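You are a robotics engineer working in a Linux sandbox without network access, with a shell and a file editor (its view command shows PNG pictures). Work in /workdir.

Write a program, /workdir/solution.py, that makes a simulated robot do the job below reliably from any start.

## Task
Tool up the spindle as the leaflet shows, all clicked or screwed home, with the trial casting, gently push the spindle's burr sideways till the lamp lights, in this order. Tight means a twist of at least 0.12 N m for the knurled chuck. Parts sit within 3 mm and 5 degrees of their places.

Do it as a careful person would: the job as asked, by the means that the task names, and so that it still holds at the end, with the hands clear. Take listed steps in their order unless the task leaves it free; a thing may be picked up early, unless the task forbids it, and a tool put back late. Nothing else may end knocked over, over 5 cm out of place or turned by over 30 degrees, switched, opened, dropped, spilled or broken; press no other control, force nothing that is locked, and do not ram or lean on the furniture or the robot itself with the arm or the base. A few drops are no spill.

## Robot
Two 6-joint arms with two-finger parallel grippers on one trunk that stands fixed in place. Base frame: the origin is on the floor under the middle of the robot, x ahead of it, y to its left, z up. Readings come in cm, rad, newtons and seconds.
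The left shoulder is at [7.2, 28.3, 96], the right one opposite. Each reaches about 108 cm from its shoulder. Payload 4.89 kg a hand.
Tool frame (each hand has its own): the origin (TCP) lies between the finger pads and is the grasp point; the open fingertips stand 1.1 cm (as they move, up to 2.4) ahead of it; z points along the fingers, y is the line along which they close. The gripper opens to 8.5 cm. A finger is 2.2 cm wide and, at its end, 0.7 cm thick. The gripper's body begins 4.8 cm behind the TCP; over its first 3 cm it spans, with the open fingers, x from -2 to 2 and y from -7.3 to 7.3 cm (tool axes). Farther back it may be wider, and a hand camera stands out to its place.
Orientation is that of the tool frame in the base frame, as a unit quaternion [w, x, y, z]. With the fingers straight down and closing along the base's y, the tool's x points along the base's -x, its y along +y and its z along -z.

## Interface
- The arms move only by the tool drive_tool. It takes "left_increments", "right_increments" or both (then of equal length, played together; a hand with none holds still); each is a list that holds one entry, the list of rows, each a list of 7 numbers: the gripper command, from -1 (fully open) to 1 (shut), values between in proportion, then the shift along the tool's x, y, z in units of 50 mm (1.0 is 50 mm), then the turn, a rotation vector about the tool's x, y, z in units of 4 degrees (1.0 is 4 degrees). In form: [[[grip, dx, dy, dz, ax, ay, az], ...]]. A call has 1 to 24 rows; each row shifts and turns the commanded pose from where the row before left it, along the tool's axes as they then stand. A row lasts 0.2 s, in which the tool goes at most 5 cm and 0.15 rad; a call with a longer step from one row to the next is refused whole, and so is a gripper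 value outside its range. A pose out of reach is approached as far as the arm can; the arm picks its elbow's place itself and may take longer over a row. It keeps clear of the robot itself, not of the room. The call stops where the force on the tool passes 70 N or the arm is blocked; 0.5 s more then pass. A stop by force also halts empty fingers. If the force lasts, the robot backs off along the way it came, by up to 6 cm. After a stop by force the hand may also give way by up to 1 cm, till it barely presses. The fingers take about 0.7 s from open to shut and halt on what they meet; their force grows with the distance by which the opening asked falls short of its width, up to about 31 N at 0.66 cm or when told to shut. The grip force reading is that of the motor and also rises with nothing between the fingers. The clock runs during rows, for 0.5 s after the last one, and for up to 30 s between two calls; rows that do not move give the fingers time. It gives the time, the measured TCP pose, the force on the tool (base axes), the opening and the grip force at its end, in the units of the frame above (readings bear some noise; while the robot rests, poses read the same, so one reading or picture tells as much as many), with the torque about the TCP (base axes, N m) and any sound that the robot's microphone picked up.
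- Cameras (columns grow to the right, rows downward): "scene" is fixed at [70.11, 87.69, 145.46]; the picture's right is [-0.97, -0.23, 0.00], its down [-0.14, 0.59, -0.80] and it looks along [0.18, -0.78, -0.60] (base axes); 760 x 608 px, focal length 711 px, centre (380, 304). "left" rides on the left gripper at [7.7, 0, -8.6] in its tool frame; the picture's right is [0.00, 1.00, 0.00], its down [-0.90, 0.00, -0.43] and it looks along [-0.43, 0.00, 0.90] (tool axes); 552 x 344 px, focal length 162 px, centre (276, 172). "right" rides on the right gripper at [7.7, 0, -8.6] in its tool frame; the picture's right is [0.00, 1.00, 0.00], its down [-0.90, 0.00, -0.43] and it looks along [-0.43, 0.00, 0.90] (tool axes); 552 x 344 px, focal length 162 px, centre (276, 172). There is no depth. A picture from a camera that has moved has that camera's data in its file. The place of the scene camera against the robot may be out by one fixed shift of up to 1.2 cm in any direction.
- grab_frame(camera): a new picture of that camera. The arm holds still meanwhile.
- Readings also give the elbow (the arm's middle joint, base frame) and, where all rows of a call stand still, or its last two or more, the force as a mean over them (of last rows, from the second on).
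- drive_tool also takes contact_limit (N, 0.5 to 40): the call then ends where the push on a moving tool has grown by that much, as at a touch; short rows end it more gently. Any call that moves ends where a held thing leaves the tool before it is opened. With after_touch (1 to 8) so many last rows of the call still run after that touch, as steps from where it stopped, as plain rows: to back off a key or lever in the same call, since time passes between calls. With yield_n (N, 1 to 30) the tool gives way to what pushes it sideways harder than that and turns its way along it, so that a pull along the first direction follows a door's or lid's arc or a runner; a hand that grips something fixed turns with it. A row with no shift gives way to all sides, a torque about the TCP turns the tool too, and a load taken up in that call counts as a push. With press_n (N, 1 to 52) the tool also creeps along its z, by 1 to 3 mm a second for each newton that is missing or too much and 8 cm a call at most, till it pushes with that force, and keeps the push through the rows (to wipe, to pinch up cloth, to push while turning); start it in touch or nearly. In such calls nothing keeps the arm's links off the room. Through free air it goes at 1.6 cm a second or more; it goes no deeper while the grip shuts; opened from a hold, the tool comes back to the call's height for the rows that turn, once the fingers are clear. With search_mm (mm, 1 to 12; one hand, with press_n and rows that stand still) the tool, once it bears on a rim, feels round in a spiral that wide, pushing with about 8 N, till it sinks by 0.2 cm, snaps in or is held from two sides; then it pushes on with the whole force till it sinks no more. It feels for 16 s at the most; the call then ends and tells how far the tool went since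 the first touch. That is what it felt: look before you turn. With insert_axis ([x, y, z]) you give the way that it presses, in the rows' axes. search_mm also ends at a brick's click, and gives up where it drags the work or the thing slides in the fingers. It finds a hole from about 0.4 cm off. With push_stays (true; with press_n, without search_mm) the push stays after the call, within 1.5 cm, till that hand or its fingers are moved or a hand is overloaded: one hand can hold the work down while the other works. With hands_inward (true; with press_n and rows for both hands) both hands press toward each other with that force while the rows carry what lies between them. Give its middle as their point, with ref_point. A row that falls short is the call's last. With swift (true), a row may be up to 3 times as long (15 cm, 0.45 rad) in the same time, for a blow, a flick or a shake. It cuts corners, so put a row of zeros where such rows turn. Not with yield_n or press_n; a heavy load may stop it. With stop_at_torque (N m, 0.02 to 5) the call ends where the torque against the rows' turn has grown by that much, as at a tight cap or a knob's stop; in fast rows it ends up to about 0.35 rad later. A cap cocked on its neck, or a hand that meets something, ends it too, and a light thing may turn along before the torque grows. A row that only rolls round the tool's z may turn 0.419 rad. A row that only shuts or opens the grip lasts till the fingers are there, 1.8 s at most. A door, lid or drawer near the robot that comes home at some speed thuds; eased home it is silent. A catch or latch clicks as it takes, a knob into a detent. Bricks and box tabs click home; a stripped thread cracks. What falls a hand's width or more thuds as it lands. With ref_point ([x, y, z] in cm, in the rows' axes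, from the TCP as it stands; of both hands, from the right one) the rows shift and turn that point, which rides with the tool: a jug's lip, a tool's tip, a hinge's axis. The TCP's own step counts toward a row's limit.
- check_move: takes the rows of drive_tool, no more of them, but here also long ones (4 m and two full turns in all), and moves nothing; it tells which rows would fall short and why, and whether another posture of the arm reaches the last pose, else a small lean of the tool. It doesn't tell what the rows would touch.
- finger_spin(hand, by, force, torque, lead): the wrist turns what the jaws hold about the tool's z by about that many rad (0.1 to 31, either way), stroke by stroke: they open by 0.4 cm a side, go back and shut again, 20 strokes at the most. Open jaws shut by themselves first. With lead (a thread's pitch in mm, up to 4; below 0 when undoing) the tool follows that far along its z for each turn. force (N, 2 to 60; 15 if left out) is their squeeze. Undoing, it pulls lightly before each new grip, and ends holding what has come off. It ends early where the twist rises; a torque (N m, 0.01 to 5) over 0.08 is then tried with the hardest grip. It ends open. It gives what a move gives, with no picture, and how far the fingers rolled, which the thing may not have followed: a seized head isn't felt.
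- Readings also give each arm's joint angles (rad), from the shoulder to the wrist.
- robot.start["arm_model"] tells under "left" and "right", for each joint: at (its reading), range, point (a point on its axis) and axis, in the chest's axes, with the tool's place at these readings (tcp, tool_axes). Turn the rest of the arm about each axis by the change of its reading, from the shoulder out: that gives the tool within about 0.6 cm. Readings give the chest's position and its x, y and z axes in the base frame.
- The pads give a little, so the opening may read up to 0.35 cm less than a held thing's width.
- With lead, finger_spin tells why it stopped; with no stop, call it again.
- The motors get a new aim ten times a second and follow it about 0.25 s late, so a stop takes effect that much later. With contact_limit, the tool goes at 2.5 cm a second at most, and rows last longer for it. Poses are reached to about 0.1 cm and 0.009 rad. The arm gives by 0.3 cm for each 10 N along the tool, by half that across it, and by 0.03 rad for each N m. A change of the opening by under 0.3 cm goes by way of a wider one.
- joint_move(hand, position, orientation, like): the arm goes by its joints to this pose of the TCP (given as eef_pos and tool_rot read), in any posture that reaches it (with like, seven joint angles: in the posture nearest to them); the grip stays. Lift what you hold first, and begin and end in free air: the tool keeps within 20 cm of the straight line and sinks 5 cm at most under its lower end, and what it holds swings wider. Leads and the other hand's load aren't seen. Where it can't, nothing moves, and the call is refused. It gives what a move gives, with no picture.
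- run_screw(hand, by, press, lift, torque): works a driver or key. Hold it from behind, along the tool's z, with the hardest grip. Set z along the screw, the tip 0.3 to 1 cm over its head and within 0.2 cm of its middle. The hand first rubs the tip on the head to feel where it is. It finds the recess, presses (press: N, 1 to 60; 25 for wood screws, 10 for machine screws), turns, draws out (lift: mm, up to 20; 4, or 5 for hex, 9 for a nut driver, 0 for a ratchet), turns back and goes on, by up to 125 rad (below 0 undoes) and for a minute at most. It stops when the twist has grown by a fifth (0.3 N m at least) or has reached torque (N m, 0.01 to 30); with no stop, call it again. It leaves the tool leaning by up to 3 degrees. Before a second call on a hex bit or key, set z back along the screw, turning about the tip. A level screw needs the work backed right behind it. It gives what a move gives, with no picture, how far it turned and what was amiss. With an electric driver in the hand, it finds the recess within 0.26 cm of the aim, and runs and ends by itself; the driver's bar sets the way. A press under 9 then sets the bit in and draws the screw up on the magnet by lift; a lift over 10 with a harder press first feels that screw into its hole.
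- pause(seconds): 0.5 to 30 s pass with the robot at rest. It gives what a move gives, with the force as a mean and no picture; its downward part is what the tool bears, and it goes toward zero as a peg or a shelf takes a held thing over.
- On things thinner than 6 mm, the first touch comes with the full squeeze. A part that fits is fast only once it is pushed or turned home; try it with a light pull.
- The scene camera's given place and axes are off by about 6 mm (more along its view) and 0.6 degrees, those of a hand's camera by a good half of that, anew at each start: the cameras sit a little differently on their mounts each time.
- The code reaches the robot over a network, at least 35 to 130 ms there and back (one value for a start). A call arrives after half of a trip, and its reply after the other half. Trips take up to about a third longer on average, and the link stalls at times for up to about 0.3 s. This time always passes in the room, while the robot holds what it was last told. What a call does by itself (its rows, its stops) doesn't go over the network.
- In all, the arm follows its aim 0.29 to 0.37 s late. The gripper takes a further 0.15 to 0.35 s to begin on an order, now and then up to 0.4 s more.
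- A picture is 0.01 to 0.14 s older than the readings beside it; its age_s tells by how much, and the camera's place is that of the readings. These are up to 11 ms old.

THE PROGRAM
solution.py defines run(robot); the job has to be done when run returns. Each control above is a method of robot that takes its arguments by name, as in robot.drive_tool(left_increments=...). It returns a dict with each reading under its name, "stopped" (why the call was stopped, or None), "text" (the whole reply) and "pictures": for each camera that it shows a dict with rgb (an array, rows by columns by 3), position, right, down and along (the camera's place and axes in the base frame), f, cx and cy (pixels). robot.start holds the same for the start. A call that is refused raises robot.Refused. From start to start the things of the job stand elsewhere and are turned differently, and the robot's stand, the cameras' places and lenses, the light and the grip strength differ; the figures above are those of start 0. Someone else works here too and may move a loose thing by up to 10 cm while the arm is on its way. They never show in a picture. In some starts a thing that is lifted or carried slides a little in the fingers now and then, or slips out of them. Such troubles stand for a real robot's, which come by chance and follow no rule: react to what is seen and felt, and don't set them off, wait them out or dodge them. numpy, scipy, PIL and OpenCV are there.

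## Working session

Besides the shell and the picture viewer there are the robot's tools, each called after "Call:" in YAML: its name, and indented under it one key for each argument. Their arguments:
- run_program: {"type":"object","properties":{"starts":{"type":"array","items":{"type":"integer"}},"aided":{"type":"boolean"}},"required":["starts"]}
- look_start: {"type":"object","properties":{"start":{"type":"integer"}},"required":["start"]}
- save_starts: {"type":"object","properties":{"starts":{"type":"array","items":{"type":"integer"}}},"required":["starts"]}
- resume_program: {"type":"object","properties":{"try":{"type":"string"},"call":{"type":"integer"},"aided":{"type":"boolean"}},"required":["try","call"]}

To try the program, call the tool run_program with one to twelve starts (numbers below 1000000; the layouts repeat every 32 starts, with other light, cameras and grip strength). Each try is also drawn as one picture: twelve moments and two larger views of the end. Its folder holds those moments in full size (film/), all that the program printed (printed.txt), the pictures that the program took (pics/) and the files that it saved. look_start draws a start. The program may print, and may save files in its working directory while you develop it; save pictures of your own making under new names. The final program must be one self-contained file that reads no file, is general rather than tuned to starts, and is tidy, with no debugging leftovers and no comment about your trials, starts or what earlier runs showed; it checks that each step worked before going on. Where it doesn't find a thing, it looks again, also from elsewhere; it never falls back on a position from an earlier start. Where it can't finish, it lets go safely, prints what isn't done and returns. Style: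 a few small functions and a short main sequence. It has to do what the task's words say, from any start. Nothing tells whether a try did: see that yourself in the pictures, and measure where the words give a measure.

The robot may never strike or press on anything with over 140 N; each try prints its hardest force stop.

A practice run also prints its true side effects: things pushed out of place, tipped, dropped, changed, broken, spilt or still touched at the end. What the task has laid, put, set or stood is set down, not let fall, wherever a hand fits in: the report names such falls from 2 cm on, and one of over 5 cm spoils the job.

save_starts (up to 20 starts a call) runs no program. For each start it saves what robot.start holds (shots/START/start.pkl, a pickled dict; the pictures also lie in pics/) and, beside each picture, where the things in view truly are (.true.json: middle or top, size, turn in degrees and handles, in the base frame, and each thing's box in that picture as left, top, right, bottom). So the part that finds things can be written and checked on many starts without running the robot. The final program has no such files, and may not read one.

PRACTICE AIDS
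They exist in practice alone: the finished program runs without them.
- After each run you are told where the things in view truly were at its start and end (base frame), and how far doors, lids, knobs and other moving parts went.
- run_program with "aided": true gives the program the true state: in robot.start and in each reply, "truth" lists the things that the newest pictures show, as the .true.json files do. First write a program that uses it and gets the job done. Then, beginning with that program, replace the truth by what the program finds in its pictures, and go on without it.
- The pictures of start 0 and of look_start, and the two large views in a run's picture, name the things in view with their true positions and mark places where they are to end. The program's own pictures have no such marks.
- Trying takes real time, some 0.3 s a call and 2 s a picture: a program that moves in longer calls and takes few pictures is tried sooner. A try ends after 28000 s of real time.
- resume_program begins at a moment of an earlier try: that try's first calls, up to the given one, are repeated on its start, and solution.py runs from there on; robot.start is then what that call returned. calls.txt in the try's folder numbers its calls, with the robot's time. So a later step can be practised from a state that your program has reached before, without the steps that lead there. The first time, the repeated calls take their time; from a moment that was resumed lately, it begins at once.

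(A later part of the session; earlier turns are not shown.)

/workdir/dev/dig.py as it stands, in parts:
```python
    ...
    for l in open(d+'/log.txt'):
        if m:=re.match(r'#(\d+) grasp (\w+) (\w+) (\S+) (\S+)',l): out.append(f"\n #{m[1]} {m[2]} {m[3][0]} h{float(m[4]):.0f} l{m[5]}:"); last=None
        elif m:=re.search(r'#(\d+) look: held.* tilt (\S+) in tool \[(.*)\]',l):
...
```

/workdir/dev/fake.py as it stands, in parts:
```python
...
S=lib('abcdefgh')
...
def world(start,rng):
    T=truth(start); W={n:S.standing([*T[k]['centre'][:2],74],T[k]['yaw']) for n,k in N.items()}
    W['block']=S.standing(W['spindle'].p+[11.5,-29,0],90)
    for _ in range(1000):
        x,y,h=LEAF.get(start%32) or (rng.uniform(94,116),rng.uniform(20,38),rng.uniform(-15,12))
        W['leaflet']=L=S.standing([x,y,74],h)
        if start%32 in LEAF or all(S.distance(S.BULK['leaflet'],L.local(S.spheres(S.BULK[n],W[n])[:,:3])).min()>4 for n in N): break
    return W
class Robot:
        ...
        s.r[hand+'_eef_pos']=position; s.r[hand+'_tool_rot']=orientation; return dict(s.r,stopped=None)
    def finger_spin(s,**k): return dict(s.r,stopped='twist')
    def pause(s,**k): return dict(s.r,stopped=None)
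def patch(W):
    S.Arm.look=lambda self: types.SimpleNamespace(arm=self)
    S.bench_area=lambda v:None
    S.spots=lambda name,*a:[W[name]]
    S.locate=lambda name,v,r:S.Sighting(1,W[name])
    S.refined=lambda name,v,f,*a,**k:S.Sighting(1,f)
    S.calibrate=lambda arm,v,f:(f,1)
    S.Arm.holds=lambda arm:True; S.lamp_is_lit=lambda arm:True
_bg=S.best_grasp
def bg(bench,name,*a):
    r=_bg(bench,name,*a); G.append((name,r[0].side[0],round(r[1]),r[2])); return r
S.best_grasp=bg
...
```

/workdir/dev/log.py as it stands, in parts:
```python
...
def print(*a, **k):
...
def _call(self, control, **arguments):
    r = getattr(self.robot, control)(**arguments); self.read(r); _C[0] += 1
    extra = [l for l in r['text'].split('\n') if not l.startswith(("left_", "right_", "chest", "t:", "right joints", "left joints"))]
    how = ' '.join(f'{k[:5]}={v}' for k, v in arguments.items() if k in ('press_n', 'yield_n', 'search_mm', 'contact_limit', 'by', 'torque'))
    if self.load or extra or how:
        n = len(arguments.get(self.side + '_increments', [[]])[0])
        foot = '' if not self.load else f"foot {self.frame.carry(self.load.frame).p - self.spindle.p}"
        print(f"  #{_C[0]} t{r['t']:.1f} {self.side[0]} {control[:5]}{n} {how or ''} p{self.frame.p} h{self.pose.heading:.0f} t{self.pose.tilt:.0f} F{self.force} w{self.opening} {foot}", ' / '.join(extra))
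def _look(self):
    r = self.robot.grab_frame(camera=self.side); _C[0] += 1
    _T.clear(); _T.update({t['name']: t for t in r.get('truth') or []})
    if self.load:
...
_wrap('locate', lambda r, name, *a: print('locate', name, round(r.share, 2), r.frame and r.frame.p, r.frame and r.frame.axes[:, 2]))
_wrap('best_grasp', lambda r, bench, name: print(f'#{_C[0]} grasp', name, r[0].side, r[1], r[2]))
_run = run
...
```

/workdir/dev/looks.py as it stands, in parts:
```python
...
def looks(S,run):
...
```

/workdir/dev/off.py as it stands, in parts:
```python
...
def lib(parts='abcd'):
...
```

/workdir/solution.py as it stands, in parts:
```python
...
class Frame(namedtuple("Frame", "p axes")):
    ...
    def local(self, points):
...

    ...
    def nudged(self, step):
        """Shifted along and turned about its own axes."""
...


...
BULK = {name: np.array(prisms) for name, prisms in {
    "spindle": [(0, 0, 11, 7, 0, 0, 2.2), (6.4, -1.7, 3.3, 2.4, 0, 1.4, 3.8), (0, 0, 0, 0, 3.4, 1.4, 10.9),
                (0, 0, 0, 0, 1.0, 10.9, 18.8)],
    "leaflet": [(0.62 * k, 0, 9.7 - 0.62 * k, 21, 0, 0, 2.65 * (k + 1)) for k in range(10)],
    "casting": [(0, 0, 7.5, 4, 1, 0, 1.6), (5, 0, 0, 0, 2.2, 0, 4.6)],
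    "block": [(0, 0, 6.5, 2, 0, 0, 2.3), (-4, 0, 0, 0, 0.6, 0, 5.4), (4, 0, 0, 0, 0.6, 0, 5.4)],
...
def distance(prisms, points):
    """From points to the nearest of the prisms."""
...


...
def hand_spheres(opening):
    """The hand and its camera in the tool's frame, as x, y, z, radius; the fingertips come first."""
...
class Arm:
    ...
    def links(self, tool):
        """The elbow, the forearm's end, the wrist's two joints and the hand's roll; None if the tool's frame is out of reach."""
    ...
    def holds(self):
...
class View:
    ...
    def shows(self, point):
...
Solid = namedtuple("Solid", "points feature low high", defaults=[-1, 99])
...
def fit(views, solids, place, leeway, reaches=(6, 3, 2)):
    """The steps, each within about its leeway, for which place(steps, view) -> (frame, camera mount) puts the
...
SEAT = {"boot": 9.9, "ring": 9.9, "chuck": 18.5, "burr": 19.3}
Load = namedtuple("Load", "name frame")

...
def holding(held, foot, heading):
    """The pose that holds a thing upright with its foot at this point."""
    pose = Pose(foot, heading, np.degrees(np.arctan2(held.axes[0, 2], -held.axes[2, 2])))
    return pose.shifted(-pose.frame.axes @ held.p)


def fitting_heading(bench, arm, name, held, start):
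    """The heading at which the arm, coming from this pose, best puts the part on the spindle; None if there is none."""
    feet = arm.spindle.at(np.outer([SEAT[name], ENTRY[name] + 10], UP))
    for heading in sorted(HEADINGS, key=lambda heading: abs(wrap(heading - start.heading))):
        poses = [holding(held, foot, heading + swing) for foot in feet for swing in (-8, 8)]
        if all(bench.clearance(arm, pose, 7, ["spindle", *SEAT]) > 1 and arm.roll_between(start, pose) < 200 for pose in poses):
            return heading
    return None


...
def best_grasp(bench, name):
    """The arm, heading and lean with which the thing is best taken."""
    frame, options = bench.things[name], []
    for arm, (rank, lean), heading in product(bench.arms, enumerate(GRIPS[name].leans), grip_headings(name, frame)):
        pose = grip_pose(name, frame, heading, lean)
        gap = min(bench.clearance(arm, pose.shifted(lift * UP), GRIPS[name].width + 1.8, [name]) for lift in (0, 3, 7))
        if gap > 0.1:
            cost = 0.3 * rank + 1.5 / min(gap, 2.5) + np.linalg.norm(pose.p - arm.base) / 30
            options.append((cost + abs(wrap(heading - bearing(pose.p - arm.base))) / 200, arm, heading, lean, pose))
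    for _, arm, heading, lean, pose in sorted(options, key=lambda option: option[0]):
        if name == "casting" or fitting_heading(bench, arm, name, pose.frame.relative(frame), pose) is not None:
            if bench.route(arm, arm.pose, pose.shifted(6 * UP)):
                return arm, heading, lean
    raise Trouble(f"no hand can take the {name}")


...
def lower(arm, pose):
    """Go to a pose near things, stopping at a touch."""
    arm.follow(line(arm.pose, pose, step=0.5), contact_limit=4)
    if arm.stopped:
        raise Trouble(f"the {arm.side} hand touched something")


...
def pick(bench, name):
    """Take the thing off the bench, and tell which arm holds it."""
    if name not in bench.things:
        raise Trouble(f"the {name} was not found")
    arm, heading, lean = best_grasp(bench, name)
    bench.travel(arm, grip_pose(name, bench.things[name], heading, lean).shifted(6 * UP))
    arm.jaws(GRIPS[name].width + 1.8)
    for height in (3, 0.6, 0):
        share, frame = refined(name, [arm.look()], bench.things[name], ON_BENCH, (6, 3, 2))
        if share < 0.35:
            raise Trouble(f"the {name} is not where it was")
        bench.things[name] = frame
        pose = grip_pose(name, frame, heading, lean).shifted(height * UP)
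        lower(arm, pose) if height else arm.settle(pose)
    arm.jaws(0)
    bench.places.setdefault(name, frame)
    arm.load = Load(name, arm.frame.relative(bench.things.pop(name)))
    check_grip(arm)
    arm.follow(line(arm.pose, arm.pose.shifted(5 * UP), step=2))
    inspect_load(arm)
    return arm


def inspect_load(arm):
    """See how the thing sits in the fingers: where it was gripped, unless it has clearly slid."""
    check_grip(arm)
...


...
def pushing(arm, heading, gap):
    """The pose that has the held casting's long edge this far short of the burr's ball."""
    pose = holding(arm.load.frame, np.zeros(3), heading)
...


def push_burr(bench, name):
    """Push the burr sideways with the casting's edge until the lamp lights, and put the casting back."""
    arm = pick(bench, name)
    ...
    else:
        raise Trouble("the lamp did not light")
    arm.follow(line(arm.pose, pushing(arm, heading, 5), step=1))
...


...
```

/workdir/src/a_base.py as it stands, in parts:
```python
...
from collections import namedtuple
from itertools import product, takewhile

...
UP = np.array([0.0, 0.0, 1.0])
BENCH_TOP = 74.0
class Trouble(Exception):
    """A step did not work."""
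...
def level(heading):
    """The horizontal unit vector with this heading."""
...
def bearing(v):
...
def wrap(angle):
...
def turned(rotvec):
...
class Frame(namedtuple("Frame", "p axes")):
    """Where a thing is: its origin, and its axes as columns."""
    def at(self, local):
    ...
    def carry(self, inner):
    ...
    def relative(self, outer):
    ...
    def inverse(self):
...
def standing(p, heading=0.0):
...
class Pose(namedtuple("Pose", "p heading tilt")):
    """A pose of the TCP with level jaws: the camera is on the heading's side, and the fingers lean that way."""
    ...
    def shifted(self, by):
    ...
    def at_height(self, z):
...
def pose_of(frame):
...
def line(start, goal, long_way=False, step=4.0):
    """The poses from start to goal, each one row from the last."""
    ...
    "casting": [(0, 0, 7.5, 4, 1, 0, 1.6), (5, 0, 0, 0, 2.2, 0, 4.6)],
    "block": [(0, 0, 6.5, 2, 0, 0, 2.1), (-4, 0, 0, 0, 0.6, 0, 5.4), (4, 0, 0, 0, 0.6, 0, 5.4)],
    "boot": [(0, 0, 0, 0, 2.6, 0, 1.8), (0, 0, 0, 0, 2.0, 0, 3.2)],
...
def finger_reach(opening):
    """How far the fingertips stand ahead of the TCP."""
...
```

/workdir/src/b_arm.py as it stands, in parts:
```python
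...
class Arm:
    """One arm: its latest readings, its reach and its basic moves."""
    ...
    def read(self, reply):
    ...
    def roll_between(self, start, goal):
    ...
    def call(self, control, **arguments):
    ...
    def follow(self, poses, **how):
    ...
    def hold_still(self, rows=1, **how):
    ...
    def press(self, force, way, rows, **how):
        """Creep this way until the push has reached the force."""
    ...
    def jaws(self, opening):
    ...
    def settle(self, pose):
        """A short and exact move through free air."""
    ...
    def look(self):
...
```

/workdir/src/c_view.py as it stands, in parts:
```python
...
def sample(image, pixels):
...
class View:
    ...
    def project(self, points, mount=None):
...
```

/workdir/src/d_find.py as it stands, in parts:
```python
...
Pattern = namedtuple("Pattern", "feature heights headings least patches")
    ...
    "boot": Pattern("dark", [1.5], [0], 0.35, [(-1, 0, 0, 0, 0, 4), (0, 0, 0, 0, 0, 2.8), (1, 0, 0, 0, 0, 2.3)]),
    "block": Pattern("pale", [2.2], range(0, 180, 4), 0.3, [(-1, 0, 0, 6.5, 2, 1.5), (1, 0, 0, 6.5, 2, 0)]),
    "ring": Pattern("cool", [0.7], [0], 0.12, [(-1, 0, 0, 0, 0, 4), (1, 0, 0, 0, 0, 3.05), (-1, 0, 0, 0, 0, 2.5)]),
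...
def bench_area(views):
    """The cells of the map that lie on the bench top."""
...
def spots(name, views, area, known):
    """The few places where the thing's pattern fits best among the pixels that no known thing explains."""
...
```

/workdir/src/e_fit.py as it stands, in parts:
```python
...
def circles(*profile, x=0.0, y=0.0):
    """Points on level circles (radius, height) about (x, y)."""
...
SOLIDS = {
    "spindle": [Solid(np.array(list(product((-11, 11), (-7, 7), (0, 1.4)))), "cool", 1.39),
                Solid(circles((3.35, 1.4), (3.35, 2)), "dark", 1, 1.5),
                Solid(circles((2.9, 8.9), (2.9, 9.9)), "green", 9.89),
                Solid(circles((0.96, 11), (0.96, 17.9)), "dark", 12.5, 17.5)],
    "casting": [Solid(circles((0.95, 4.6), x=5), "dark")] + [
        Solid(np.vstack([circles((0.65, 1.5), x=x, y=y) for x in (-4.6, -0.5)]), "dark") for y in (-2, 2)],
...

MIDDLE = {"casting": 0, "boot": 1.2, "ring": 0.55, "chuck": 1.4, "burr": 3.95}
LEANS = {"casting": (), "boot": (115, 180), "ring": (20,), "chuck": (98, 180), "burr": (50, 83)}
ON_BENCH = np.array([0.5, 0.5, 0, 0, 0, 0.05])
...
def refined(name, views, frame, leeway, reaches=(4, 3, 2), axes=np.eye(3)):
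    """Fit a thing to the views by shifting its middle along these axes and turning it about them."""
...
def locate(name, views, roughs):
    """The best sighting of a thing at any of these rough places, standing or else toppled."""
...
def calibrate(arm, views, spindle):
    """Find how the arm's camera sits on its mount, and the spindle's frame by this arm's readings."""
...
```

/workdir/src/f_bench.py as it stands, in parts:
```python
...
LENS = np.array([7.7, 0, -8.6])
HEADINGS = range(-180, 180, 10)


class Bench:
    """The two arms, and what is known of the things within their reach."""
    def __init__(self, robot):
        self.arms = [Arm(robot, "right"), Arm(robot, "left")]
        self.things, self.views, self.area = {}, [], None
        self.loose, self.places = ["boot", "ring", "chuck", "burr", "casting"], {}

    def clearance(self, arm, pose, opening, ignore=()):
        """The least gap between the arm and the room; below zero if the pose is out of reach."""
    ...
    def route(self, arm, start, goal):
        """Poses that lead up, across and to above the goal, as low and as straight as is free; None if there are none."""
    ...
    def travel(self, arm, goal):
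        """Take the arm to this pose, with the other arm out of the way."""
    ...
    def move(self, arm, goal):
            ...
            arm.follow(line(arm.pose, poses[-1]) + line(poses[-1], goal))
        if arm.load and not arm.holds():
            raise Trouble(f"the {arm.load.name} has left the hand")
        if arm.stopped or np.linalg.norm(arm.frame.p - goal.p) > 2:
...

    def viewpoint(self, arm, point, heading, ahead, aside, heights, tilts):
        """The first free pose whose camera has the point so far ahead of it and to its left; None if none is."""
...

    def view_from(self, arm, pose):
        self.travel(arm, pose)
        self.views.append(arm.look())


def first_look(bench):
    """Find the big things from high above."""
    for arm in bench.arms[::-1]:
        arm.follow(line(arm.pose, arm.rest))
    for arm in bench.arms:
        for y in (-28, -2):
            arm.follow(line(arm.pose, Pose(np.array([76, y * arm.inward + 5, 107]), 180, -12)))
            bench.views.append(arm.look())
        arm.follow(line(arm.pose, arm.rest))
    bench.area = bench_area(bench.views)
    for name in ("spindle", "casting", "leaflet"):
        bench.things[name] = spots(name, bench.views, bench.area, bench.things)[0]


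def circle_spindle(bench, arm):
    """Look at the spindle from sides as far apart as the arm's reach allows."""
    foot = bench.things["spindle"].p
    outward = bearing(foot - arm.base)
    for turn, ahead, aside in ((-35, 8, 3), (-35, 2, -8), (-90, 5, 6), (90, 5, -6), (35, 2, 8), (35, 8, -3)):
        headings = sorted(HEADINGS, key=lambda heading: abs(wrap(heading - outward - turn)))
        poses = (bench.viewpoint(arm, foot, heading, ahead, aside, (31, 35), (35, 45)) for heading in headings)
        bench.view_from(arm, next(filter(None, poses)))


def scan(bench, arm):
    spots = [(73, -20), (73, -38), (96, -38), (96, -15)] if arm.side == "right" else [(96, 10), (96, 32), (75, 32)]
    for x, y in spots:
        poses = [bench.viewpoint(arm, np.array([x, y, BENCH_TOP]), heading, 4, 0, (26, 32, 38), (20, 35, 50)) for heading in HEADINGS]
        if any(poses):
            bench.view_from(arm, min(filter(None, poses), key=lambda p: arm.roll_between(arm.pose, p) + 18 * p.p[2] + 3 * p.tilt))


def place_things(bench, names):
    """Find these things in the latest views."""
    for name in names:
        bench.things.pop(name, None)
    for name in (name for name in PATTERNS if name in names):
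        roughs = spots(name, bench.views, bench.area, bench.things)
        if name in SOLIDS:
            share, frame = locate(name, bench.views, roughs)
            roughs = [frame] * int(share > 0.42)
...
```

```bash
cd /workdir && python - <<'E'
s=open('src/f_bench.py').read()
head=s[:s.index('def first_look')]
head=head.replace('''        self.things, self.views, self.area = {}, [], None
        self.loose, self.places = ["boot", "ring", "chuck", "burr", "casting"], {}
''','''        self.things, self.places, self.views, self.area = {}, {}, [], None
        self.loose = ["boot", "ring", "chuck", "burr", "casting"]
        self.shifts = cycle([0 * UP, *(7 * level(np.arange(0, 1000, 137)))])
''')
head=head.replace('''        if arm.load and not arm.holds():
''','''        if arm.load and arm.opening < EMPTY:
''').replace('''HEADINGS = range(-180, 180, 10)
''','''HEADINGS = range(-180, 180, 10)
EMPTY = 0.3
SCAN = {"right": [(74, -4), (73, -22), (73, -38), (96, -38), (96, -15)], "left": [(96, 10), (96, 32), (75, 34), (74, 16)]}
''')
open('src/f_bench.py','w').write(head+'''def first_look(bench):
    """Find the big things from high above, looking again from elsewhere while one is missing."""
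    for arm in bench.arms[::-1]:
        arm.follow(line(arm.pose, arm.rest))
    for x, aside in ((76, 5), (72, 17), (72, -7)):
        for arm in bench.arms:
            for y in (-28, -2):
                arm.follow(line(arm.pose, Pose(np.array([x, y * arm.inward + aside, 107]), 180, -12)))
                bench.views.append(arm.look())
            arm.follow(line(arm.pose, arm.rest))
        bench.area, bench.things = bench_area(bench.views), {}
        for name in ("spindle", "casting", "leaflet"):
            for frame in spots(name, bench.views, bench.area, bench.things)[:1]:
                bench.things[name] = frame
        if len(bench.things) == 3:
            break
    if "spindle" not in bench.things:
        raise Trouble("the spindle was not found")


def circle_spindle(bench, arm):
    """Look at the spindle from sides as far apart as the arm's reach allows."""
    foot = bench.things["spindle"].p
    outward = bearing(foot - arm.base)
    for turn, ahead, aside in ((-35, 8, 3), (-35, 2, -8), (-90, 5, 6), (90, 5, -6), (35, 2, 8), (35, 8, -3)):
        headings = sorted(HEADINGS, key=lambda heading: abs(wrap(heading - outward - turn)))
        bench.view_from(arm, (bench.viewpoint(arm, foot, heading, ahead, aside, (31, 35), (35, 45)) for heading in headings))


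def scan(bench, arm, shift):
    """Look down on the arm's half of the bench."""
    for x, y in SCAN[arm.side]:
        poses = [bench.viewpoint(arm, [x, y, BENCH_TOP] + shift, heading, 4, 0, (26, 32, 38), (20, 35, 50)) for heading in HEADINGS]
        bench.view_from(arm, sorted(filter(None, poses), key=lambda p: arm.roll_between(arm.pose, p) + 18 * p.p[2] + 3 * p.tilt))


def place_things(bench, names):
    """Find these things in the latest views; one that does not show counts as being where it was last seen."""
    known = {name: frame for name, frame in bench.things.items() if name not in names}
    for name in (name for name in PATTERNS if name in names):
        roughs = spots(name, bench.views, bench.area, known)
        if name in SOLIDS:
            share, frame = locate(name, bench.views, roughs)
            roughs = [frame] * int(share > 0.42)
        if roughs:
            known[name] = roughs[0]
    bench.things.update(known)


def survey(bench):
    """Calibrate both cameras on the spindle, and find everything on the bench."""
    first_look(bench)
    distant, shift = len(bench.views), next(bench.shifts)
    for arm in bench.arms:
        circle_spindle(bench, arm)
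        arm.spindle, _ = calibrate(arm, [view for view in bench.views if view.arm is arm], bench.things["spindle"])
        scan(bench, arm, shift)
    bench.things["spindle"] = arm.spindle
    del bench.views[:distant]
    place_things(bench, ["block"] + bench.loose)


def search(bench):
    """Look for the loose things anew, each time from other places."""
    bench.views, shift = [], next(bench.shifts)
    for arm in bench.arms:
        scan(bench, arm, shift)
    place_things(bench, bench.loose)
''')
s=open('src/f_bench.py').read()
s=s.replace('''    def view_from(self, arm, pose):
        self.travel(arm, pose)
        self.views.append(arm.look())
''','''    def view_from(self, arm, poses):
        """Take a picture from the first of these poses to which there is a way."""
        for pose in filter(None, poses):
            if self.route(arm, arm.pose, pose):
                self.travel(arm, pose)
                self.views.append(arm.look())
                return
''')
open('src/f_bench.py','w').write(s)
s=open('src/a_base.py').read()
open('src/a_base.py','w').write(s.replace('from itertools import product','from itertools import cycle, product'))
E
cat > src/g_job.py <<'E'


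# ---------------------------------------------------------------- picking things up

# How a thing is held: its width there, the heights over its foot of the grip and of the pads' lowest corner, and the
# leans of the hand against its axis, best first.
Grip = namedtuple("Grip", "width height floor leans")
GRIPS = {
    "boot": Grip(5.15, 0.7, 0.17, (45, 37, -45)),
    "ring": Grip(5.8, 0.62, 0.17, (45, 37, -45)),
    "chuck": Grip(1.86, 2.3, 1.5, (45, 35, 25, 55, 65, 80, 95, -45, -75)),
    "burr": Grip(1.62, 3.95, 2.35, (10, 0, 20, 60, 75, 90, -20, -50, -75)),
    "casting": Grip(4.1, 2.9, 1.8, (0, 10, 20)),
}
# Heights on the spindle: where a part's foot first meets it, and where the foot is put.
ENTRY = {"boot": 18.9, "ring": 18.9, "chuck": 18.9, "burr": 21.1}
SEAT = {"boot": 9.9, "ring": 9.9, "chuck": 18.5, "burr": 19.3}
Load = namedtuple("Load", "name frame")
Grasp = namedtuple("Grasp", "heading lean depth")


def grip_pose(name, frame, grasp):
    """The pose that has the thing as deep in the pads as its shape and the bench top allow."""
    grip, axis = GRIPS[name], frame.axes[:, 2]
    tilt = wrap(grasp.lean - np.degrees(np.arctan2(axis @ level(grasp.heading), axis[2])))
    pose = Pose(frame.at([5 * (name == "casting"), 0, grip.height]), grasp.heading, tilt)
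    reach, room, slant = finger_reach(grip.width), grip.height - grip.floor, np.abs(level(grasp.lean)[:2])
    from_tip, from_side = np.maximum(room * slant, min(1.1, room / slant.sum()))
    pose = pose.shifted(pose.frame.axes @ [np.sign(grasp.lean) * (1.1 - from_side), 0, min(from_tip, grasp.depth) - reach])
    tips = pose.frame.at([[-1.1, 0, reach], [1.1, 0, reach]])
    return pose.shifted(max(BENCH_TOP + 0.15 - tips[:, 2].min(), 0) * UP)


def holding(held, foot, heading):
    """The pose that holds a thing upright with its foot at this point."""
    pose = Pose(foot, heading, np.degrees(np.arctan2(held.axes[0, 2], -held.axes[2, 2])))
    return pose.shifted(-pose.frame.axes @ held.p)


def fitting_heading(bench, arm, load, start):
    """The heading at which the arm, coming from this pose, best puts the part on the spindle; None if there is none."""
    feet = arm.spindle.at(np.outer([SEAT[load.name], ENTRY[load.name] + 10], UP))
    for heading in sorted(HEADINGS, key=lambda heading: abs(wrap(heading - start.heading))):
        poses = (holding(load.frame, foot, heading + swing) for foot in feet for swing in (-8, 8))
        if all(bench.clearance(arm, pose, 7, ["spindle", *SEAT]) > 1 and arm.roll_between(start, pose) < 200 for pose in poses):
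            return heading
    return None


def grip_headings(name, frame):
    if name == "casting":
        return [bearing(frame.axes[:, 0]) + side + skew for side in (-90, 90) for skew in (0, -10, 10)]
    if abs(frame.axes[2, 2]) < 0.97:
        return [bearing(frame.axes[:, 2]) + side for side in (0, 180)]
    return HEADINGS


def free_grasps(bench, name, depth):
    """The arms and grasps that touch nothing else, best first."""
    frame, options = bench.things[name], []
    for arm, (rank, lean), heading in product(bench.arms, enumerate(GRIPS[name].leans), grip_headings(name, frame)):
        grasp = Grasp(heading, lean, depth)
        pose = grip_pose(name, frame, grasp)
        gap = min(bench.clearance(arm, pose.shifted(lift * UP), GRIPS[name].width + 1.8, [name]) for lift in (0, 3, 7))
        if gap > 0.1:
            strain = np.linalg.norm(pose.p - arm.base) / 30 + abs(wrap(heading - bearing(pose.p - arm.base))) / 200
            options.append((0.3 * rank + 1.5 / min(gap, 2.5) + strain, arm, grasp))
    return [option[1:] for option in sorted(options, key=lambda option: option[0])]


def best_grasp(bench, name):
    """The best arm and grasp that can both fetch the thing and bring it to the spindle."""
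    for depth in (2, 0.7, 0.3):
        for arm, grasp in free_grasps(bench, name, depth):
            pose = grip_pose(name, bench.things[name], grasp)
            load = Load(name, pose.frame.relative(bench.things[name]))
            if name == "casting" or fitting_heading(bench, arm, load, pose) is not None:
                if bench.route(arm, arm.pose, pose.shifted(6 * UP)):
                    return arm, grasp
    raise Trouble(f"no hand can take the {name}")


def check_grip(arm):
    if abs(arm.opening - GRIPS[arm.load.name].width) > 0.45:
        raise Trouble(f"the {arm.load.name} is not in the fingers as it should be")


def lower(arm, pose):
    """Go to a pose near things, stopping at a touch."""
    arm.follow(line(arm.pose, pose, step=0.5), contact_limit=4)
    if arm.stopped:
        raise Trouble(f"the {arm.side} hand touched something")


def rise(arm, height):
    arm.follow(line(arm.pose, arm.pose.at_height(max(BENCH_TOP + height, arm.frame.p[2])), step=2))


def pick(bench, name):
    """Take the thing off the bench, looking at it on the way down, and tell which arm holds it."""
    if name not in bench.things:
        raise Trouble(f"the {name} was not found")
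    arm, grasp = best_grasp(bench, name)
    bench.travel(arm, grip_pose(name, bench.things[name], grasp).shifted(6 * UP))
    arm.jaws(GRIPS[name].width + 1.8)
    frame = bench.things.pop(name)
    for height in (3, 0.6, 0):
        share, frame = refined(name, [arm.look()], frame, ON_BENCH, (6, 3, 2))
        if share < 0.35:
            raise Trouble(f"the {name} is not where it was")
        pose = grip_pose(name, frame, grasp).shifted(height * UP)
        lower(arm, pose) if height else arm.settle(pose)
    if name != "casting" or name not in bench.places:
        bench.places[name] = frame
    arm.jaws(0)
    arm.load = Load(name, arm.frame.relative(frame))
    check_grip(arm)
    arm.follow(line(arm.pose, arm.pose.shifted(5 * UP), step=2))
    check_grip(arm)
    inspect_load(arm)
    return arm


def inspect_load(arm):
    """See how the thing sits in the fingers: where it was gripped, unless it has clearly slid."""
    name, views, frame = arm.load.name, [arm.look()], arm.frame.carry(arm.load.frame)
    axes = standing(frame.p, arm.pose.heading).axes
    kept = refined(name, views, frame, np.array([0.1, 0.1, 0, 0.03 * (name == "burr"), 0, 0]), (4, 2, 2), axes)
    slid = refined(name, views, frame, np.array([0.4, 0.1, 0.4, 0.05, 0.15, 0.02]), (10, 6, 3, 2), axes)
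    arm.load = Load(name, arm.frame.relative((slid if slid.share > kept.share + 0.25 else kept).frame))


def creep(arm, force, **how):
    """Press the held thing down till it snaps in or sinks no further."""
    before, arm.heard = np.inf, ""
    while "snap" not in arm.heard and arm.frame.p[2] < before - 0.1 and not arm.stopped:
        before = arm.frame.p[2]
        arm.press(force, -UP, 10, **how)


def let_go(arm):
    name, arm.load = arm.load.name, None
    arm.jaws(GRIPS[name].width + 1.8)


def set_down(bench, arm):
    """Put the held thing where it was taken from, and let go once the bench bears it."""
    def over_place(height):
        return pose_of(bench.places[name].carry(arm.load.frame.inverse())).shifted(height * UP)

    name = arm.load.name
    if np.linalg.norm(arm.frame.p - over_place(0).p) > 1:
        bench.travel(arm, over_place(8))
        inspect_load(arm)
        arm.follow(line(arm.pose, over_place(1.5), step=0.5), contact_limit=3)
        arm.hold_still()
        for force in (3, 14) if name == "casting" else (2,):
            creep(arm, force)
    bench.things[name] = bench.places[name]
    let_go(arm)
    rise(arm, 14)


# ---------------------------------------------------------------- the steps of the job

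def foot_height(arm):
    return arm.frame.carry(arm.load.frame).p[2] - BENCH_TOP


def touch_down(arm, heading, offset, **how):
    """Let the held part down on the spindle, so far off its axis, and tell how low its foot gets."""
    clear = ENTRY[arm.load.name] + 1.5
    for _ in range(20):
        if foot_height(arm) < clear:
            arm.press(4, UP, 6)
    for height in (clear + 0.4, clear):
        arm.settle(holding(arm.load.frame, arm.spindle.at(height * UP) + offset, heading))
    creep(arm, 4, **how)
    check_grip(arm)
    return foot_height(arm)


def feel_around(heading):
    """Where to try a part: on the spindle's axis first, then a little to each side."""
    return [0 * UP, *(0.22 * level(heading + np.arange(0, 360, 60))), 0.45 * level(heading), -0.45 * level(heading), 0 * UP]


def click_home(arm, heading):
    name = arm.load.name
    how, offsets = ({}, feel_around(heading)) if name == "burr" else ({"yield_n": 1.5}, feel_around(heading)[:3])
    for offset in offsets:
        if touch_down(arm, heading, offset, **how) < ENTRY[name] - 0.5:
            for force in (7, 10):
                if "snap" not in arm.heard:
                    creep(arm, force, **how)
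        if "snap" in arm.heard:
            return
    raise Trouble(f"the {name} did not click home")


def seat_on_thread(arm, heading):
    """Feel the rim of the thread with the held chuck, then find where the chuck sinks in below that."""
    rim = touch_down(arm, heading, 0.45 * level(heading + 90))
    for offset in feel_around(heading):
        height = touch_down(arm, heading, offset)
        if height < rim - 0.25:
            return
        rim = max(rim, height)
    raise Trouble("the chuck did not find its thread")


def put_on(bench, name, seat=click_home):
    """Take a part to the spindle, seat it and let go."""
    arm = pick(bench, name)
    heading = fitting_heading(bench, arm, arm.load, arm.pose)
    if heading is None:
        raise Trouble(f"the {name} cannot be brought to the spindle as it is held")
    bench.travel(arm, holding(arm.load.frame, arm.spindle.at((ENTRY[name] + 3) * UP), heading))
    check_grip(arm)
    arm.look()
    seat(arm, heading)
    let_go(arm)
    rise(arm, 29)
    arm.look()
    bench.loose.remove(name)
    bench.things[name] = standing(arm.spindle.at(SEAT[name] * UP))


def screw_on(bench, name):
    """Seat the chuck, take it from above by its knurl and turn it tight."""
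    if name in bench.loose:
        put_on(bench, name, seat_on_thread)
    options = [(arm, Pose(arm.spindle.at(20.6 * UP), heading, 0)) for arm in bench.arms for heading in HEADINGS]
    options = [(arm, pose) for arm, pose in options if bench.clearance(arm, pose.shifted(6 * UP), 4.5) > 1]
    arm, pose = min(options, key=lambda o: np.linalg.norm(o[1].p - o[0].base) + abs(wrap(o[1].heading - 180)) / 20)
    bench.travel(arm, pose.shifted(6 * UP))
    arm.jaws(4.2)
    arm.settle(pose.shifted(3 * UP))
    arm.settle(pose)
    for _ in range(4):
        arm.call("finger_spin", hand=arm.side, by=20, force=15, torque=0.18, lead=1.25)
        if "twist" in str(arm.stopped):
            break
    tight = "twist" in str(arm.stopped)
    arm.jaws(4.2)
    rise(arm, 29)
    arm.look()
    if not tight:
        raise Trouble("the chuck did not come tight")


def lamp_is_lit(arm):
    view = arm.look()
    pixels = view.project(arm.spindle.at([7.4, -0.8, 3.6] + circles((0.1, 0), (0.3, 0))))
    return np.median(sample(view.dark, pixels)) < 0.2


def pushing(arm, heading, gap):
    """The pose that has the held casting's long edge this far short of the burr's ball."""
    pose = holding(arm.load.frame, np.zeros(3), heading)
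    boss = pose.frame.carry(arm.load.frame).at([5, 0, 0.6])
    return pose.shifted(arm.spindle.at(23.3 * UP) - (5.8 + gap) * level(heading) - boss)


def push_burr(bench, name):
    """Push the burr sideways with the casting's edge until the lamp lights, and put the casting back."""
    arm = pick(bench, name)
    to_lamp = bearing(arm.spindle.axes[:, 0])
    heading = next(h for h in sorted(HEADINGS, key=lambda h: abs(wrap(h - to_lamp)))[:19]
                   if bench.clearance(arm, pushing(arm, h, 5), 4) > 2.2 and bench.route(arm, arm.pose, pushing(arm, h, 5)))
    bench.travel(arm, pushing(arm, heading, 5))
    inspect_load(arm)
    lower(arm, pushing(arm, heading, 0.8))
    for force in (4, 4, 5, 7):
        arm.press(force, level(heading), 12)
        check_grip(arm)
        if lamp_is_lit(arm):
            break
    else:
        raise Trouble("the lamp did not light")
    arm.follow(line(arm.pose, pushing(arm, heading, 5), step=1))
    set_down(bench, arm)


def empty_hands(bench):
    """Put down whatever is held, and lift the hands clear."""
    for arm in bench.arms:
        arm.hold_still()
        if arm.load and arm.opening > EMPTY:
            set_down(bench, arm)
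        arm.load = None
        rise(arm, 14)
        arm.jaws(0)


def insist(bench, step, name):
    for _ in range(5):
        try:
            return step(bench, name)
        except Trouble as trouble:
            print("TROUBLE", trouble)
            empty_hands(bench)
            search(bench)
    step(bench, name)


def run(robot):
    bench = Bench(robot)
    survey(bench)
    for step, name in ((put_on, "boot"), (put_on, "ring"), (screw_on, "chuck"), (put_on, "burr"), (push_burr, "casting")):
        insist(bench, step, name)
    for arm in bench.arms:
        bench.move(arm, arm.rest)
    print("Done")
E
python - <<'E'
s=open('/workdir/dev/log.py').read()
s=s.replace("""{foot}", ' / '.join(extra))
""","""{foot}", ' / '.join(extra))
    if control == 'finger_spin': print('   keys', [k for k in r if not k.startswith(('left', 'right'))])
    return r
""")
s=s.replace("r[0].side, r[1], r[2]))","r[0].side, round(r[1].heading), r[1].lean, r[1].depth))")
open('/workdir/dev/log.py','w').write(s)
s=open('/workdir/dev/fake.py').read()
s=s.replace("S.Arm.holds=lambda arm:True;","S.check_grip=lambda arm:None; S.EMPTY=-1; S.touch_down=td; S.creep=lambda *a,**k:None;")
s=s.replace("def patch(W):","""def td(arm,heading,offset,**k):
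    n=arm.load.name; h=S.SEAT[n]+(0.4 if offset.any() else 0)
    arm.settle(S.holding(arm.load.frame,arm.spindle.at(h*S.UP),heading)); return h
def patch(W):""")
s=s.replace("G.append((name,r[0].side[0],round(r[1]),r[2]))","G.append(f'{name} {r[0].side[0]}{r[1].heading:.0f}/{r[1].lean}/{r[1].depth}')")
s=s.replace("    for _ in range(1000):","    if start%32==2: W['burr']=S.Frame(np.array([92.56,-35.03,74.03]),S.turned(np.radians(51.7)*S.level(S.bearing([0.19,0.76])+90)))\n    for _ in range(1000):")
open('/workdir/dev/fake.py','w').write(s)
E
cd dev && (timeout 500 python fake.py $(seq 0 2 31) > f0.txt 2>&1 & timeout 500 python fake.py $(seq 1 2 31) > f1.txt 2>&1; wait; cat f0.txt f1.txt | sort -n | cut -c1-220)
```

```text
0 843 11.1 ['boot r20/45/2', 'ring r30/45/2', 'chuck l-30/45/2', 'burr l10/10/2', 'casting l273/0/2'] ok
Done
Done
Done
Done
Done
Done
Done
Done
Done
Done
Done
Done
Done
Done
Done
Done
Done
Done
Done
Done
Done
Done
Done
Done
Done
Done
Done
Done
Done
Done
Done
TROUBLE no hand can take the burr
TROUBLE no hand can take the burr
TROUBLE no hand can take the burr
TROUBLE no hand can take the burr
TROUBLE no hand can take the burr
1 914 13.0 ['boot r30/45/2', 'ring r-20/45/2', 'chuck r20/45/2', 'burr r20/10/2', 'casting l279/0/2'] ok
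2 1470 19.9 ['boot r-10/45/2', 'ring r10/45/2', 'chuck r-10/35/2'] Trouble('no hand can take the burr') insist put_on pick bg best_grasp
3 808 10.2 ['boot r10/45/2', 'ring r10/45/2', 'chuck r20/45/2', 'burr r90/10/2', 'casting l-54/0/2'] ok
4 806 13.1 ['boot r20/45/2', 'ring r30/45/2', 'chuck r10/45/2', 'burr r-60/10/2', 'casting l-26/0/2'] ok
5 977 15.1 ['boot r30/45/2', 'ring r-10/45/2', 'chuck r40/45/2', 'burr l-50/10/2', 'casting l30/0/2'] ok
6 833 13.4 ['boot r10/45/2', 'ring r40/45/2', 'chuck r30/35/2', 'burr r40/10/2', 'casting l-53/0/2'] ok
7 906 16.7 ['boot r20/45/2', 'ring r0/45/2', 'chuck r30/45/2', 'burr l-60/10/2', 'casting l-8/0/2'] ok
8 972 14.3 ['boot r10/45/2', 'ring r-10/45/2', 'chuck r30/45/2', 'burr r30/10/2', 'casting l67/0/2'] ok
9 859 15.7 ['boot l-110/45/2', 'ring r30/45/2', 'chuck r40/45/2', 'burr r20/20/2', 'casting l-61/0/2'] ok
10 925 15.6 ['boot l-20/45/2', 'ring l-60/45/2', 'chuck r20/45/2', 'burr l-50/10/2', 'casting l67/0/2'] ok
11 877 12.4 ['boot r20/45/2', 'ring r30/37/2', 'chuck r10/45/2', 'burr r0/20/2', 'casting l27/0/2'] ok
12 859 13.6 ['boot r40/45/2', 'ring r20/45/2', 'chuck r10/45/2', 'burr r30/10/2', 'casting l-26/0/2'] ok
13 936 19.6 ['boot r10/45/2', 'ring l-30/45/2', 'chuck r30/45/2', 'burr r30/10/2', 'casting l45/0/2'] ok
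14 945 14.5 ['boot r0/37/2', 'ring r10/45/2', 'chuck r20/45/2', 'burr r30/10/2', 'casting l66/0/2'] ok
15 836 10.5 ['boot r20/45/2', 'ring r10/45/2', 'chuck r50/45/2', 'burr r80/60/2', 'casting l64/0/2'] ok
16 809 10.6 ['boot r20/45/2', 'ring r30/37/2', 'chuck r10/45/2', 'burr l-30/10/2', 'casting l192/0/2'] ok
17 857 16.0 ['boot r20/45/2', 'ring r30/45/2', 'chuck r20/35/2', 'burr r10/10/2', 'casting l-18/0/2'] ok
18 869 10.8 ['boot r60/45/2', 'ring r20/45/2', 'chuck r10/45/2', 'burr r30/10/2', 'casting l-6/0/2'] ok
19 929 9.1 ['boot r-10/45/2', 'ring r0/45/2', 'chuck r30/45/2', 'burr r20/20/2', 'casting l54/0/2'] ok
20 869 13.1 ['boot r-20/45/2', 'ring r20/45/2', 'chuck r10/45/2', 'burr l-50/10/2', 'casting l-13/0/2'] ok
21 936 14.5 ['boot r30/45/2', 'ring l-100/45/2', 'chuck r40/45/2', 'burr l120/10/2', 'casting l27/0/2'] ok
22 892 10.3 ['boot l-30/37/2', 'ring r30/37/2', 'chuck r30/45/2', 'burr r20/10/2', 'casting l28/0/2'] ok
23 783 9.8 ['boot r70/45/2', 'ring r40/37/2', 'chuck r50/35/2', 'burr l-50/10/2', 'casting l-29/0/2'] ok
24 860 13.0 ['boot r50/45/2', 'ring r30/45/2', 'chuck r50/45/2', 'burr r20/10/2', 'casting l-44/20/2'] ok
25 818 13.4 ['boot r30/45/2', 'ring r20/45/2', 'chuck r30/45/2', 'burr r20/10/2', 'casting l-17/0/2'] ok
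26 970 13.6 ['boot r30/45/2', 'ring r0/45/2', 'chuck r20/45/2', 'burr l-80/20/2', 'casting l54/0/2'] ok
27 901 14.5 ['boot r40/45/2', 'ring r40/45/2', 'chuck r20/45/2', 'burr r40/60/2', 'casting l43/0/2'] ok
28 851 13.8 ['boot r40/45/2', 'ring r40/37/2', 'chuck r30/45/2', 'burr l10/10/2', 'casting l-13/0/2'] ok
29 934 11.4 ['boot l-50/37/2', 'ring r-10/37/2', 'chuck l-50/45/2', 'burr r30/10/2', 'casting l53/0/2'] ok
30 860 12.5 ['boot r20/45/2', 'ring r30/37/2', 'chuck r80/45/2', 'burr r20/10/2', 'casting l21/0/2'] ok
31 943 12.0 ['boot r20/45/2', 'ring l-50/45/2', 'chuck r-20/35/2', 'burr r60/10/2', 'casting l62/0/2'] ok
```

```bash
cd /workdir && cat src/*.py dev/log.py > solution.py && cat > dev/t14.py <<'E'
from fake import *
np.set_printoptions(precision=2,suppress=True,linewidth=200)
W=world(2,np.random.default_rng(2)); patch(W); rob=Robot(2,W); b=S.Bench(rob); b.things=dict(W)
print(W['block'].p, W['block'].local(W['burr'].at([0,0,3.95])))
for a in b.arms: a.spindle=W['spindle']
a=b.arms[0]; f=W['burr']
for depth in (0.7,0.3):
  for h in S.grip_headings('burr',f):
    for lean in (10,0,20,60,75,90,-20,-50,-75):
        p=S.grip_pose('burr',f,S.Grasp(h,lean,depth)); t=p.frame
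        sp=S.hand_spheres(3.42); d=S.distance(S.BULK['block'][:1],W['block'].local(t.at(sp[:,:3])))-sp[:,3]; d2=S.distance(S.BULK['block'][1:],W['block'].local(t.at(sp[:,:3])))-sp[:,3]
        print(depth,round(h),lean,round(p.tilt),a.links(t) is not None,round(d.min(),2),d.argmin(),round(d2.min(),2),d2.argmin(),round(b.clearance(a,p,3.42,['burr','block']),2),S.fitting_heading(b,a,S.Load('burr',t.relative(f)),p))
E
cd dev; python t14.py; cat > t15.py <<'E'
from looks import *
S=lib('abcdefg')
from itertools import product
for run in ('027_start2','027_start5'):
    V=[l['view']() for l in looks(S,'/workdir/runs/'+run) if l['by']=='view_from' and l['spindle'] and l['side']=='right']
    sp=V[0].arm.spindle; b=S.standing(sp.p+[11.5,-29,0],90)
    V=[v for v in V if v.shows(b.p) and np.linalg.norm(v.given.p-b.p)<40][:8]
    for h in (1.6,1.8,2.0,2.2,2.4):
        sol=[S.Solid(np.array(list(product((-6.5,6.5),(-2,2),(0,h)))),'cool',h-0.01)]
        st,sh=S.fit(V,sol,lambda s,_:(b.nudged(s),None),S.ON_BENCH); 
        st2,sh2=S.fit(V,sol,lambda s,_:(b.nudged(s),None),S.ON_BENCH+[0,0,0.5,0,0,0]); print(run,len(V),h,round(sh,2),st,round(sh2,2),st2)
E
python t15.py
```

```text
[ 91.5 -26.   74. ] [-6.02 -1.81  2.48]
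0.7 76 10 -42 False -0.55 2 -1.2 8 -1.0 50
0.7 76 0 -52 False -0.55 2 -1.2 8 -1.0 None
0.7 76 20 -32 False -0.55 2 -1.2 8 -1.0 80
0.7 76 60 8 True -0.4 0 0.05 2 5.59 80
0.7 76 75 23 True -0.55 0 0.19 2 5.14 60
0.7 76 90 38 True -0.55 0 0.24 2 4.42 None
0.7 76 -20 -72 False -0.55 2 -2.09 12 -1.0 160
0.7 76 -50 -102 False -2.3 12 -2.3 12 -1.0 140
0.7 76 -75 -127 False -1.2 8 -1.2 8 -1.0 160
0.7 256 10 62 False -0.55 1 -1.2 9 -1.0 50
0.7 256 0 52 False -0.55 1 -1.2 9 -1.0 None
0.7 256 20 72 False -0.55 1 -2.09 13 -1.0 -20
0.7 256 60 112 False -1.7 11 -1.2 9 -1.0 -40
0.7 256 75 127 False -1.2 9 -1.2 9 -1.0 -20
0.7 256 90 142 False -1.2 9 -1.14 9 -1.0 None
0.7 256 -20 32 False -0.55 1 -1.2 9 -1.0 -100
0.7 256 -50 2 True -0.29 1 -0.18 9 5.68 -100
0.7 256 -75 -23 True -0.55 3 0.19 1 5.14 -120
0.3 76 10 -42 False -0.35 2 -1.2 8 -1.0 50
0.3 76 0 -52 False -0.46 2 -1.17 8 -1.0 None
0.3 76 20 -32 False -0.23 2 -1.2 8 -1.0 80
0.3 76 60 8 True -0.0 0 0.11 2 5.99 80
0.3 76 75 23 True -0.31 0 0.35 2 5.51 60
0.3 76 90 38 True -0.53 0 0.48 2 4.74 None
0.3 76 -20 -72 False -0.55 2 -2.27 12 -1.0 160
0.3 76 -50 -102 False -2.3 12 -2.3 12 -1.0 140
0.3 76 -75 -127 False -1.2 8 -1.2 8 -1.0 160
0.3 256 10 62 False -0.55 1 -0.95 9 -1.0 50
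0.3 256 0 52 False -0.46 1 -1.17 9 -1.0 None
0.3 256 20 72 False -0.55 1 -2.27 13 -1.0 -20
0.3 256 60 112 False -1.7 11 -1.03 13 -1.0 -40
0.3 256 75 127 False -1.2 9 -1.2 9 -1.0 -20
0.3 256 90 142 False -1.2 9 -1.2 9 -1.0 None
0.3 256 -20 32 False -0.23 1 -1.2 9 -1.0 -100
0.3 256 -50 2 True 0.11 1 -0.19 9 6.08 -100
0.3 256 -75 -23 True -0.31 3 0.35 1 5.51 -120
027_start2 8 1.6 0.53 [-0.15 -0.12  0.    0.    0.   -0.  ] 0.71 [-0.03  0.04  0.22  0.    0.   -0.  ]
027_start2 8 1.8 0.71 [-0.03  0.04  0.    0.    0.   -0.  ] 0.71 [-0.03  0.04  0.02  0.    0.   -0.  ]
027_start2 8 2.0 0.6 [ 0.02  0.03  0.    0.    0.   -0.  ] 0.71 [-0.04  0.04 -0.17  0.    0.   -0.  ]
027_start2 8 2.2 0.59 [ 0.07 -0.    0.    0.    0.   -0.  ] 0.71 [-0.03  0.04 -0.37 -0.    0.   -0.  ]
027_start2 8 2.4 0.6 [ 0.17 -0.04 -0.    0.    0.   -0.  ] 0.7 [-0.03  0.04 -0.58  0.    0.   -0.  ]
027_start5 2 1.6 0.59 [ 0.12 -0.04  0.    0.    0.    0.  ] 0.91 [-0.08 -0.01  0.4   0.    0.    0.  ]
027_start5 2 1.8 0.93 [-0.04 -0.03  0.    0.    0.    0.  ] 0.91 [-0.08 -0.01  0.21  0.    0.    0.  ]
027_start5 2 2.0 0.9 [-0.08 -0.01  0.    0.    0.    0.  ] 0.91 [-0.08 -0.01  0.01  0.    0.    0.  ]
027_start5 2 2.2 0.84 [-0.18 -0.01  0.    0.    0.   -0.  ] 0.91 [-0.08 -0.01 -0.19  0.    0.    0.  ]
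027_start5 2 2.4 0.83 [-0.28 -0.02  0.    0.    0.   -0.  ] 0.91 [-0.1  -0.01 -0.36  0.    0.    0.  ]
```

```bash
cd /workdir && cat > dev/sub.py <<'E'
def sub(f,a,b,n=1):
    f='/workdir/'+f; s=open(f).read(); assert s.count(a)==n,(f,a,s.count(a)); open(f,'w').write(s.replace(a,b))
E
cd dev && python - <<'E'
from sub import sub
sub('src/a_base.py','"block": [(0, 0, 6.5, 2, 0, 0, 2.1)','"block": [(0, 0, 6.5, 2, 0, 0, 1.8)')
sub('src/d_find.py','Pattern("pale", [2.2], range(0, 180, 4)','Pattern("pale", [1.8], range(0, 180, 4)')
sub('src/e_fit.py','''    "casting": [Solid(circles((0.95, 4.6)''','''    "block": [Solid(np.array(list(product((-6.5, 6.5), (-2, 2), (0, 1.8)))), "cool", 1.79)],
    "casting": [Solid(circles((0.95, 4.6)''')
sub('src/e_fit.py','MIDDLE = {"casting": 0,','MIDDLE = {"block": 0, "casting": 0,')
sub('src/e_fit.py','LEANS = {"casting": (),','LEANS = {"block": (), "casting": (),')
sub('src/f_bench.py','''        roughs = spots(name, bench.views, bench.area, known)
        if name in SOLIDS:
            share, frame = locate(name, bench.views, roughs)
            roughs = [frame] * int(share > 0.42)
        if roughs:
            known[name] = roughs[0]
''','''        share, frame = locate(name, bench.views, spots(name, bench.views, bench.area, known))
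        if share > 0.42:
            known[name] = frame
''')
sub('src/g_job.py','"heading lean depth")','"heading lean depth slack")')
sub('src/g_job.py','def free_grasps(bench, name, depth):','def free_grasps(bench, name, depth, slack):')
sub('src/g_job.py','Grasp(heading, lean, depth)','Grasp(heading, lean, depth, slack)')
sub('src/g_job.py','GRIPS[name].width + 1.8, [name])','GRIPS[name].width + slack, [name])')
sub('src/g_job.py','''    for depth in (2, 0.7, 0.3):
        for arm, grasp in free_grasps(bench, name, depth):''','''    for depth, slack in ((2, 1.8), (0.7, 1.4), (0.35, 1.0)):
        for arm, grasp in free_grasps(bench, name, depth, slack):''')
sub('src/g_job.py','''    arm.jaws(GRIPS[name].width + 1.8)
    frame =''','''    arm.jaws(GRIPS[name].width + grasp.slack)
    frame =''')
sub('dev/dig.py',r"grasp (\w+) (\w+) (\S+) (\S+)'",r"grasp (\w+) (\w+) (\S+) (\S+ \S+)'")
E
python fake.py 2 | tail -1; cat t8.py; cd ..; cat src/*.py dev/log.py > solution.py
```

```text
2 929 8.3 ['boot r-10/45/2', 'ring r10/45/2', 'chuck r-10/35/2', 'burr r76/60/0.35', 'casting l-76/0/2'] ok
from off import *
S=lib('abcde')
NAMES=dict(spindle='test spindle',casting='trial casting',boot='rubber boot',ring='clamp ring',chuck='knurled chuck',burr='round burr',leaflet='leaflet',block='')
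ims=[]
for d in sys.argv[1:]:
    st=int(d.split('start')[1])
    V,arms=views_of(S,sorted(f for f in glob.glob(f'{d}/pics/*.png') if '000_' not in f)); T=truth(st)
    t=time.time(); area=S.bench_area(V[:4]); known={}
    g=S.spots('spindle',V[:4],area,{})[0]
    for side,arm in arms.items():
        sp,sh=S.calibrate(arm,[v for v in V if v.arm is arm][:8],g); print(st,side,sp.p[:2]-T['test spindle']['centre'][:2],round(sh,2))
    known['spindle']=sp
    for n in list(S.PATTERNS)[1:]:
        F=S.spots(n,V[4:] if n!='leaflet' else V[:4],area,known)
        if not F: print(st,n,'none'); continue
        sh,f=S.locate(n,V,F) if n in S.SOLIDS else (0,F[0])
        if n in ('burr','ring'):
            mid=f.at(S.MIDDLE[n]*S.UP)
            W=sorted((v for v in V if v.shows(mid)),key=lambda v:np.linalg.norm(v.given.p-mid))
            ims+=[overlay(S,v,S.SOLIDS[n],f,zoom=4,size=(60,60)) for v in W[:3]]
        known[n]=f; tr=T.get(NAMES[n])
        c=f.at([0,0,tr['size'][2]/2]) if tr else 0
        print(st,n,round(float(sh),2),f.p,'tilt',round(np.degrees(np.arccos(min(1,f.axes[2,2])))),round(S.bearing(f.axes[:,0]),1),(c-tr['centre'],tr['yaw'],tr['tilt']) if tr else '',round(time.time()-t,1))
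sheet(ims,6)
```

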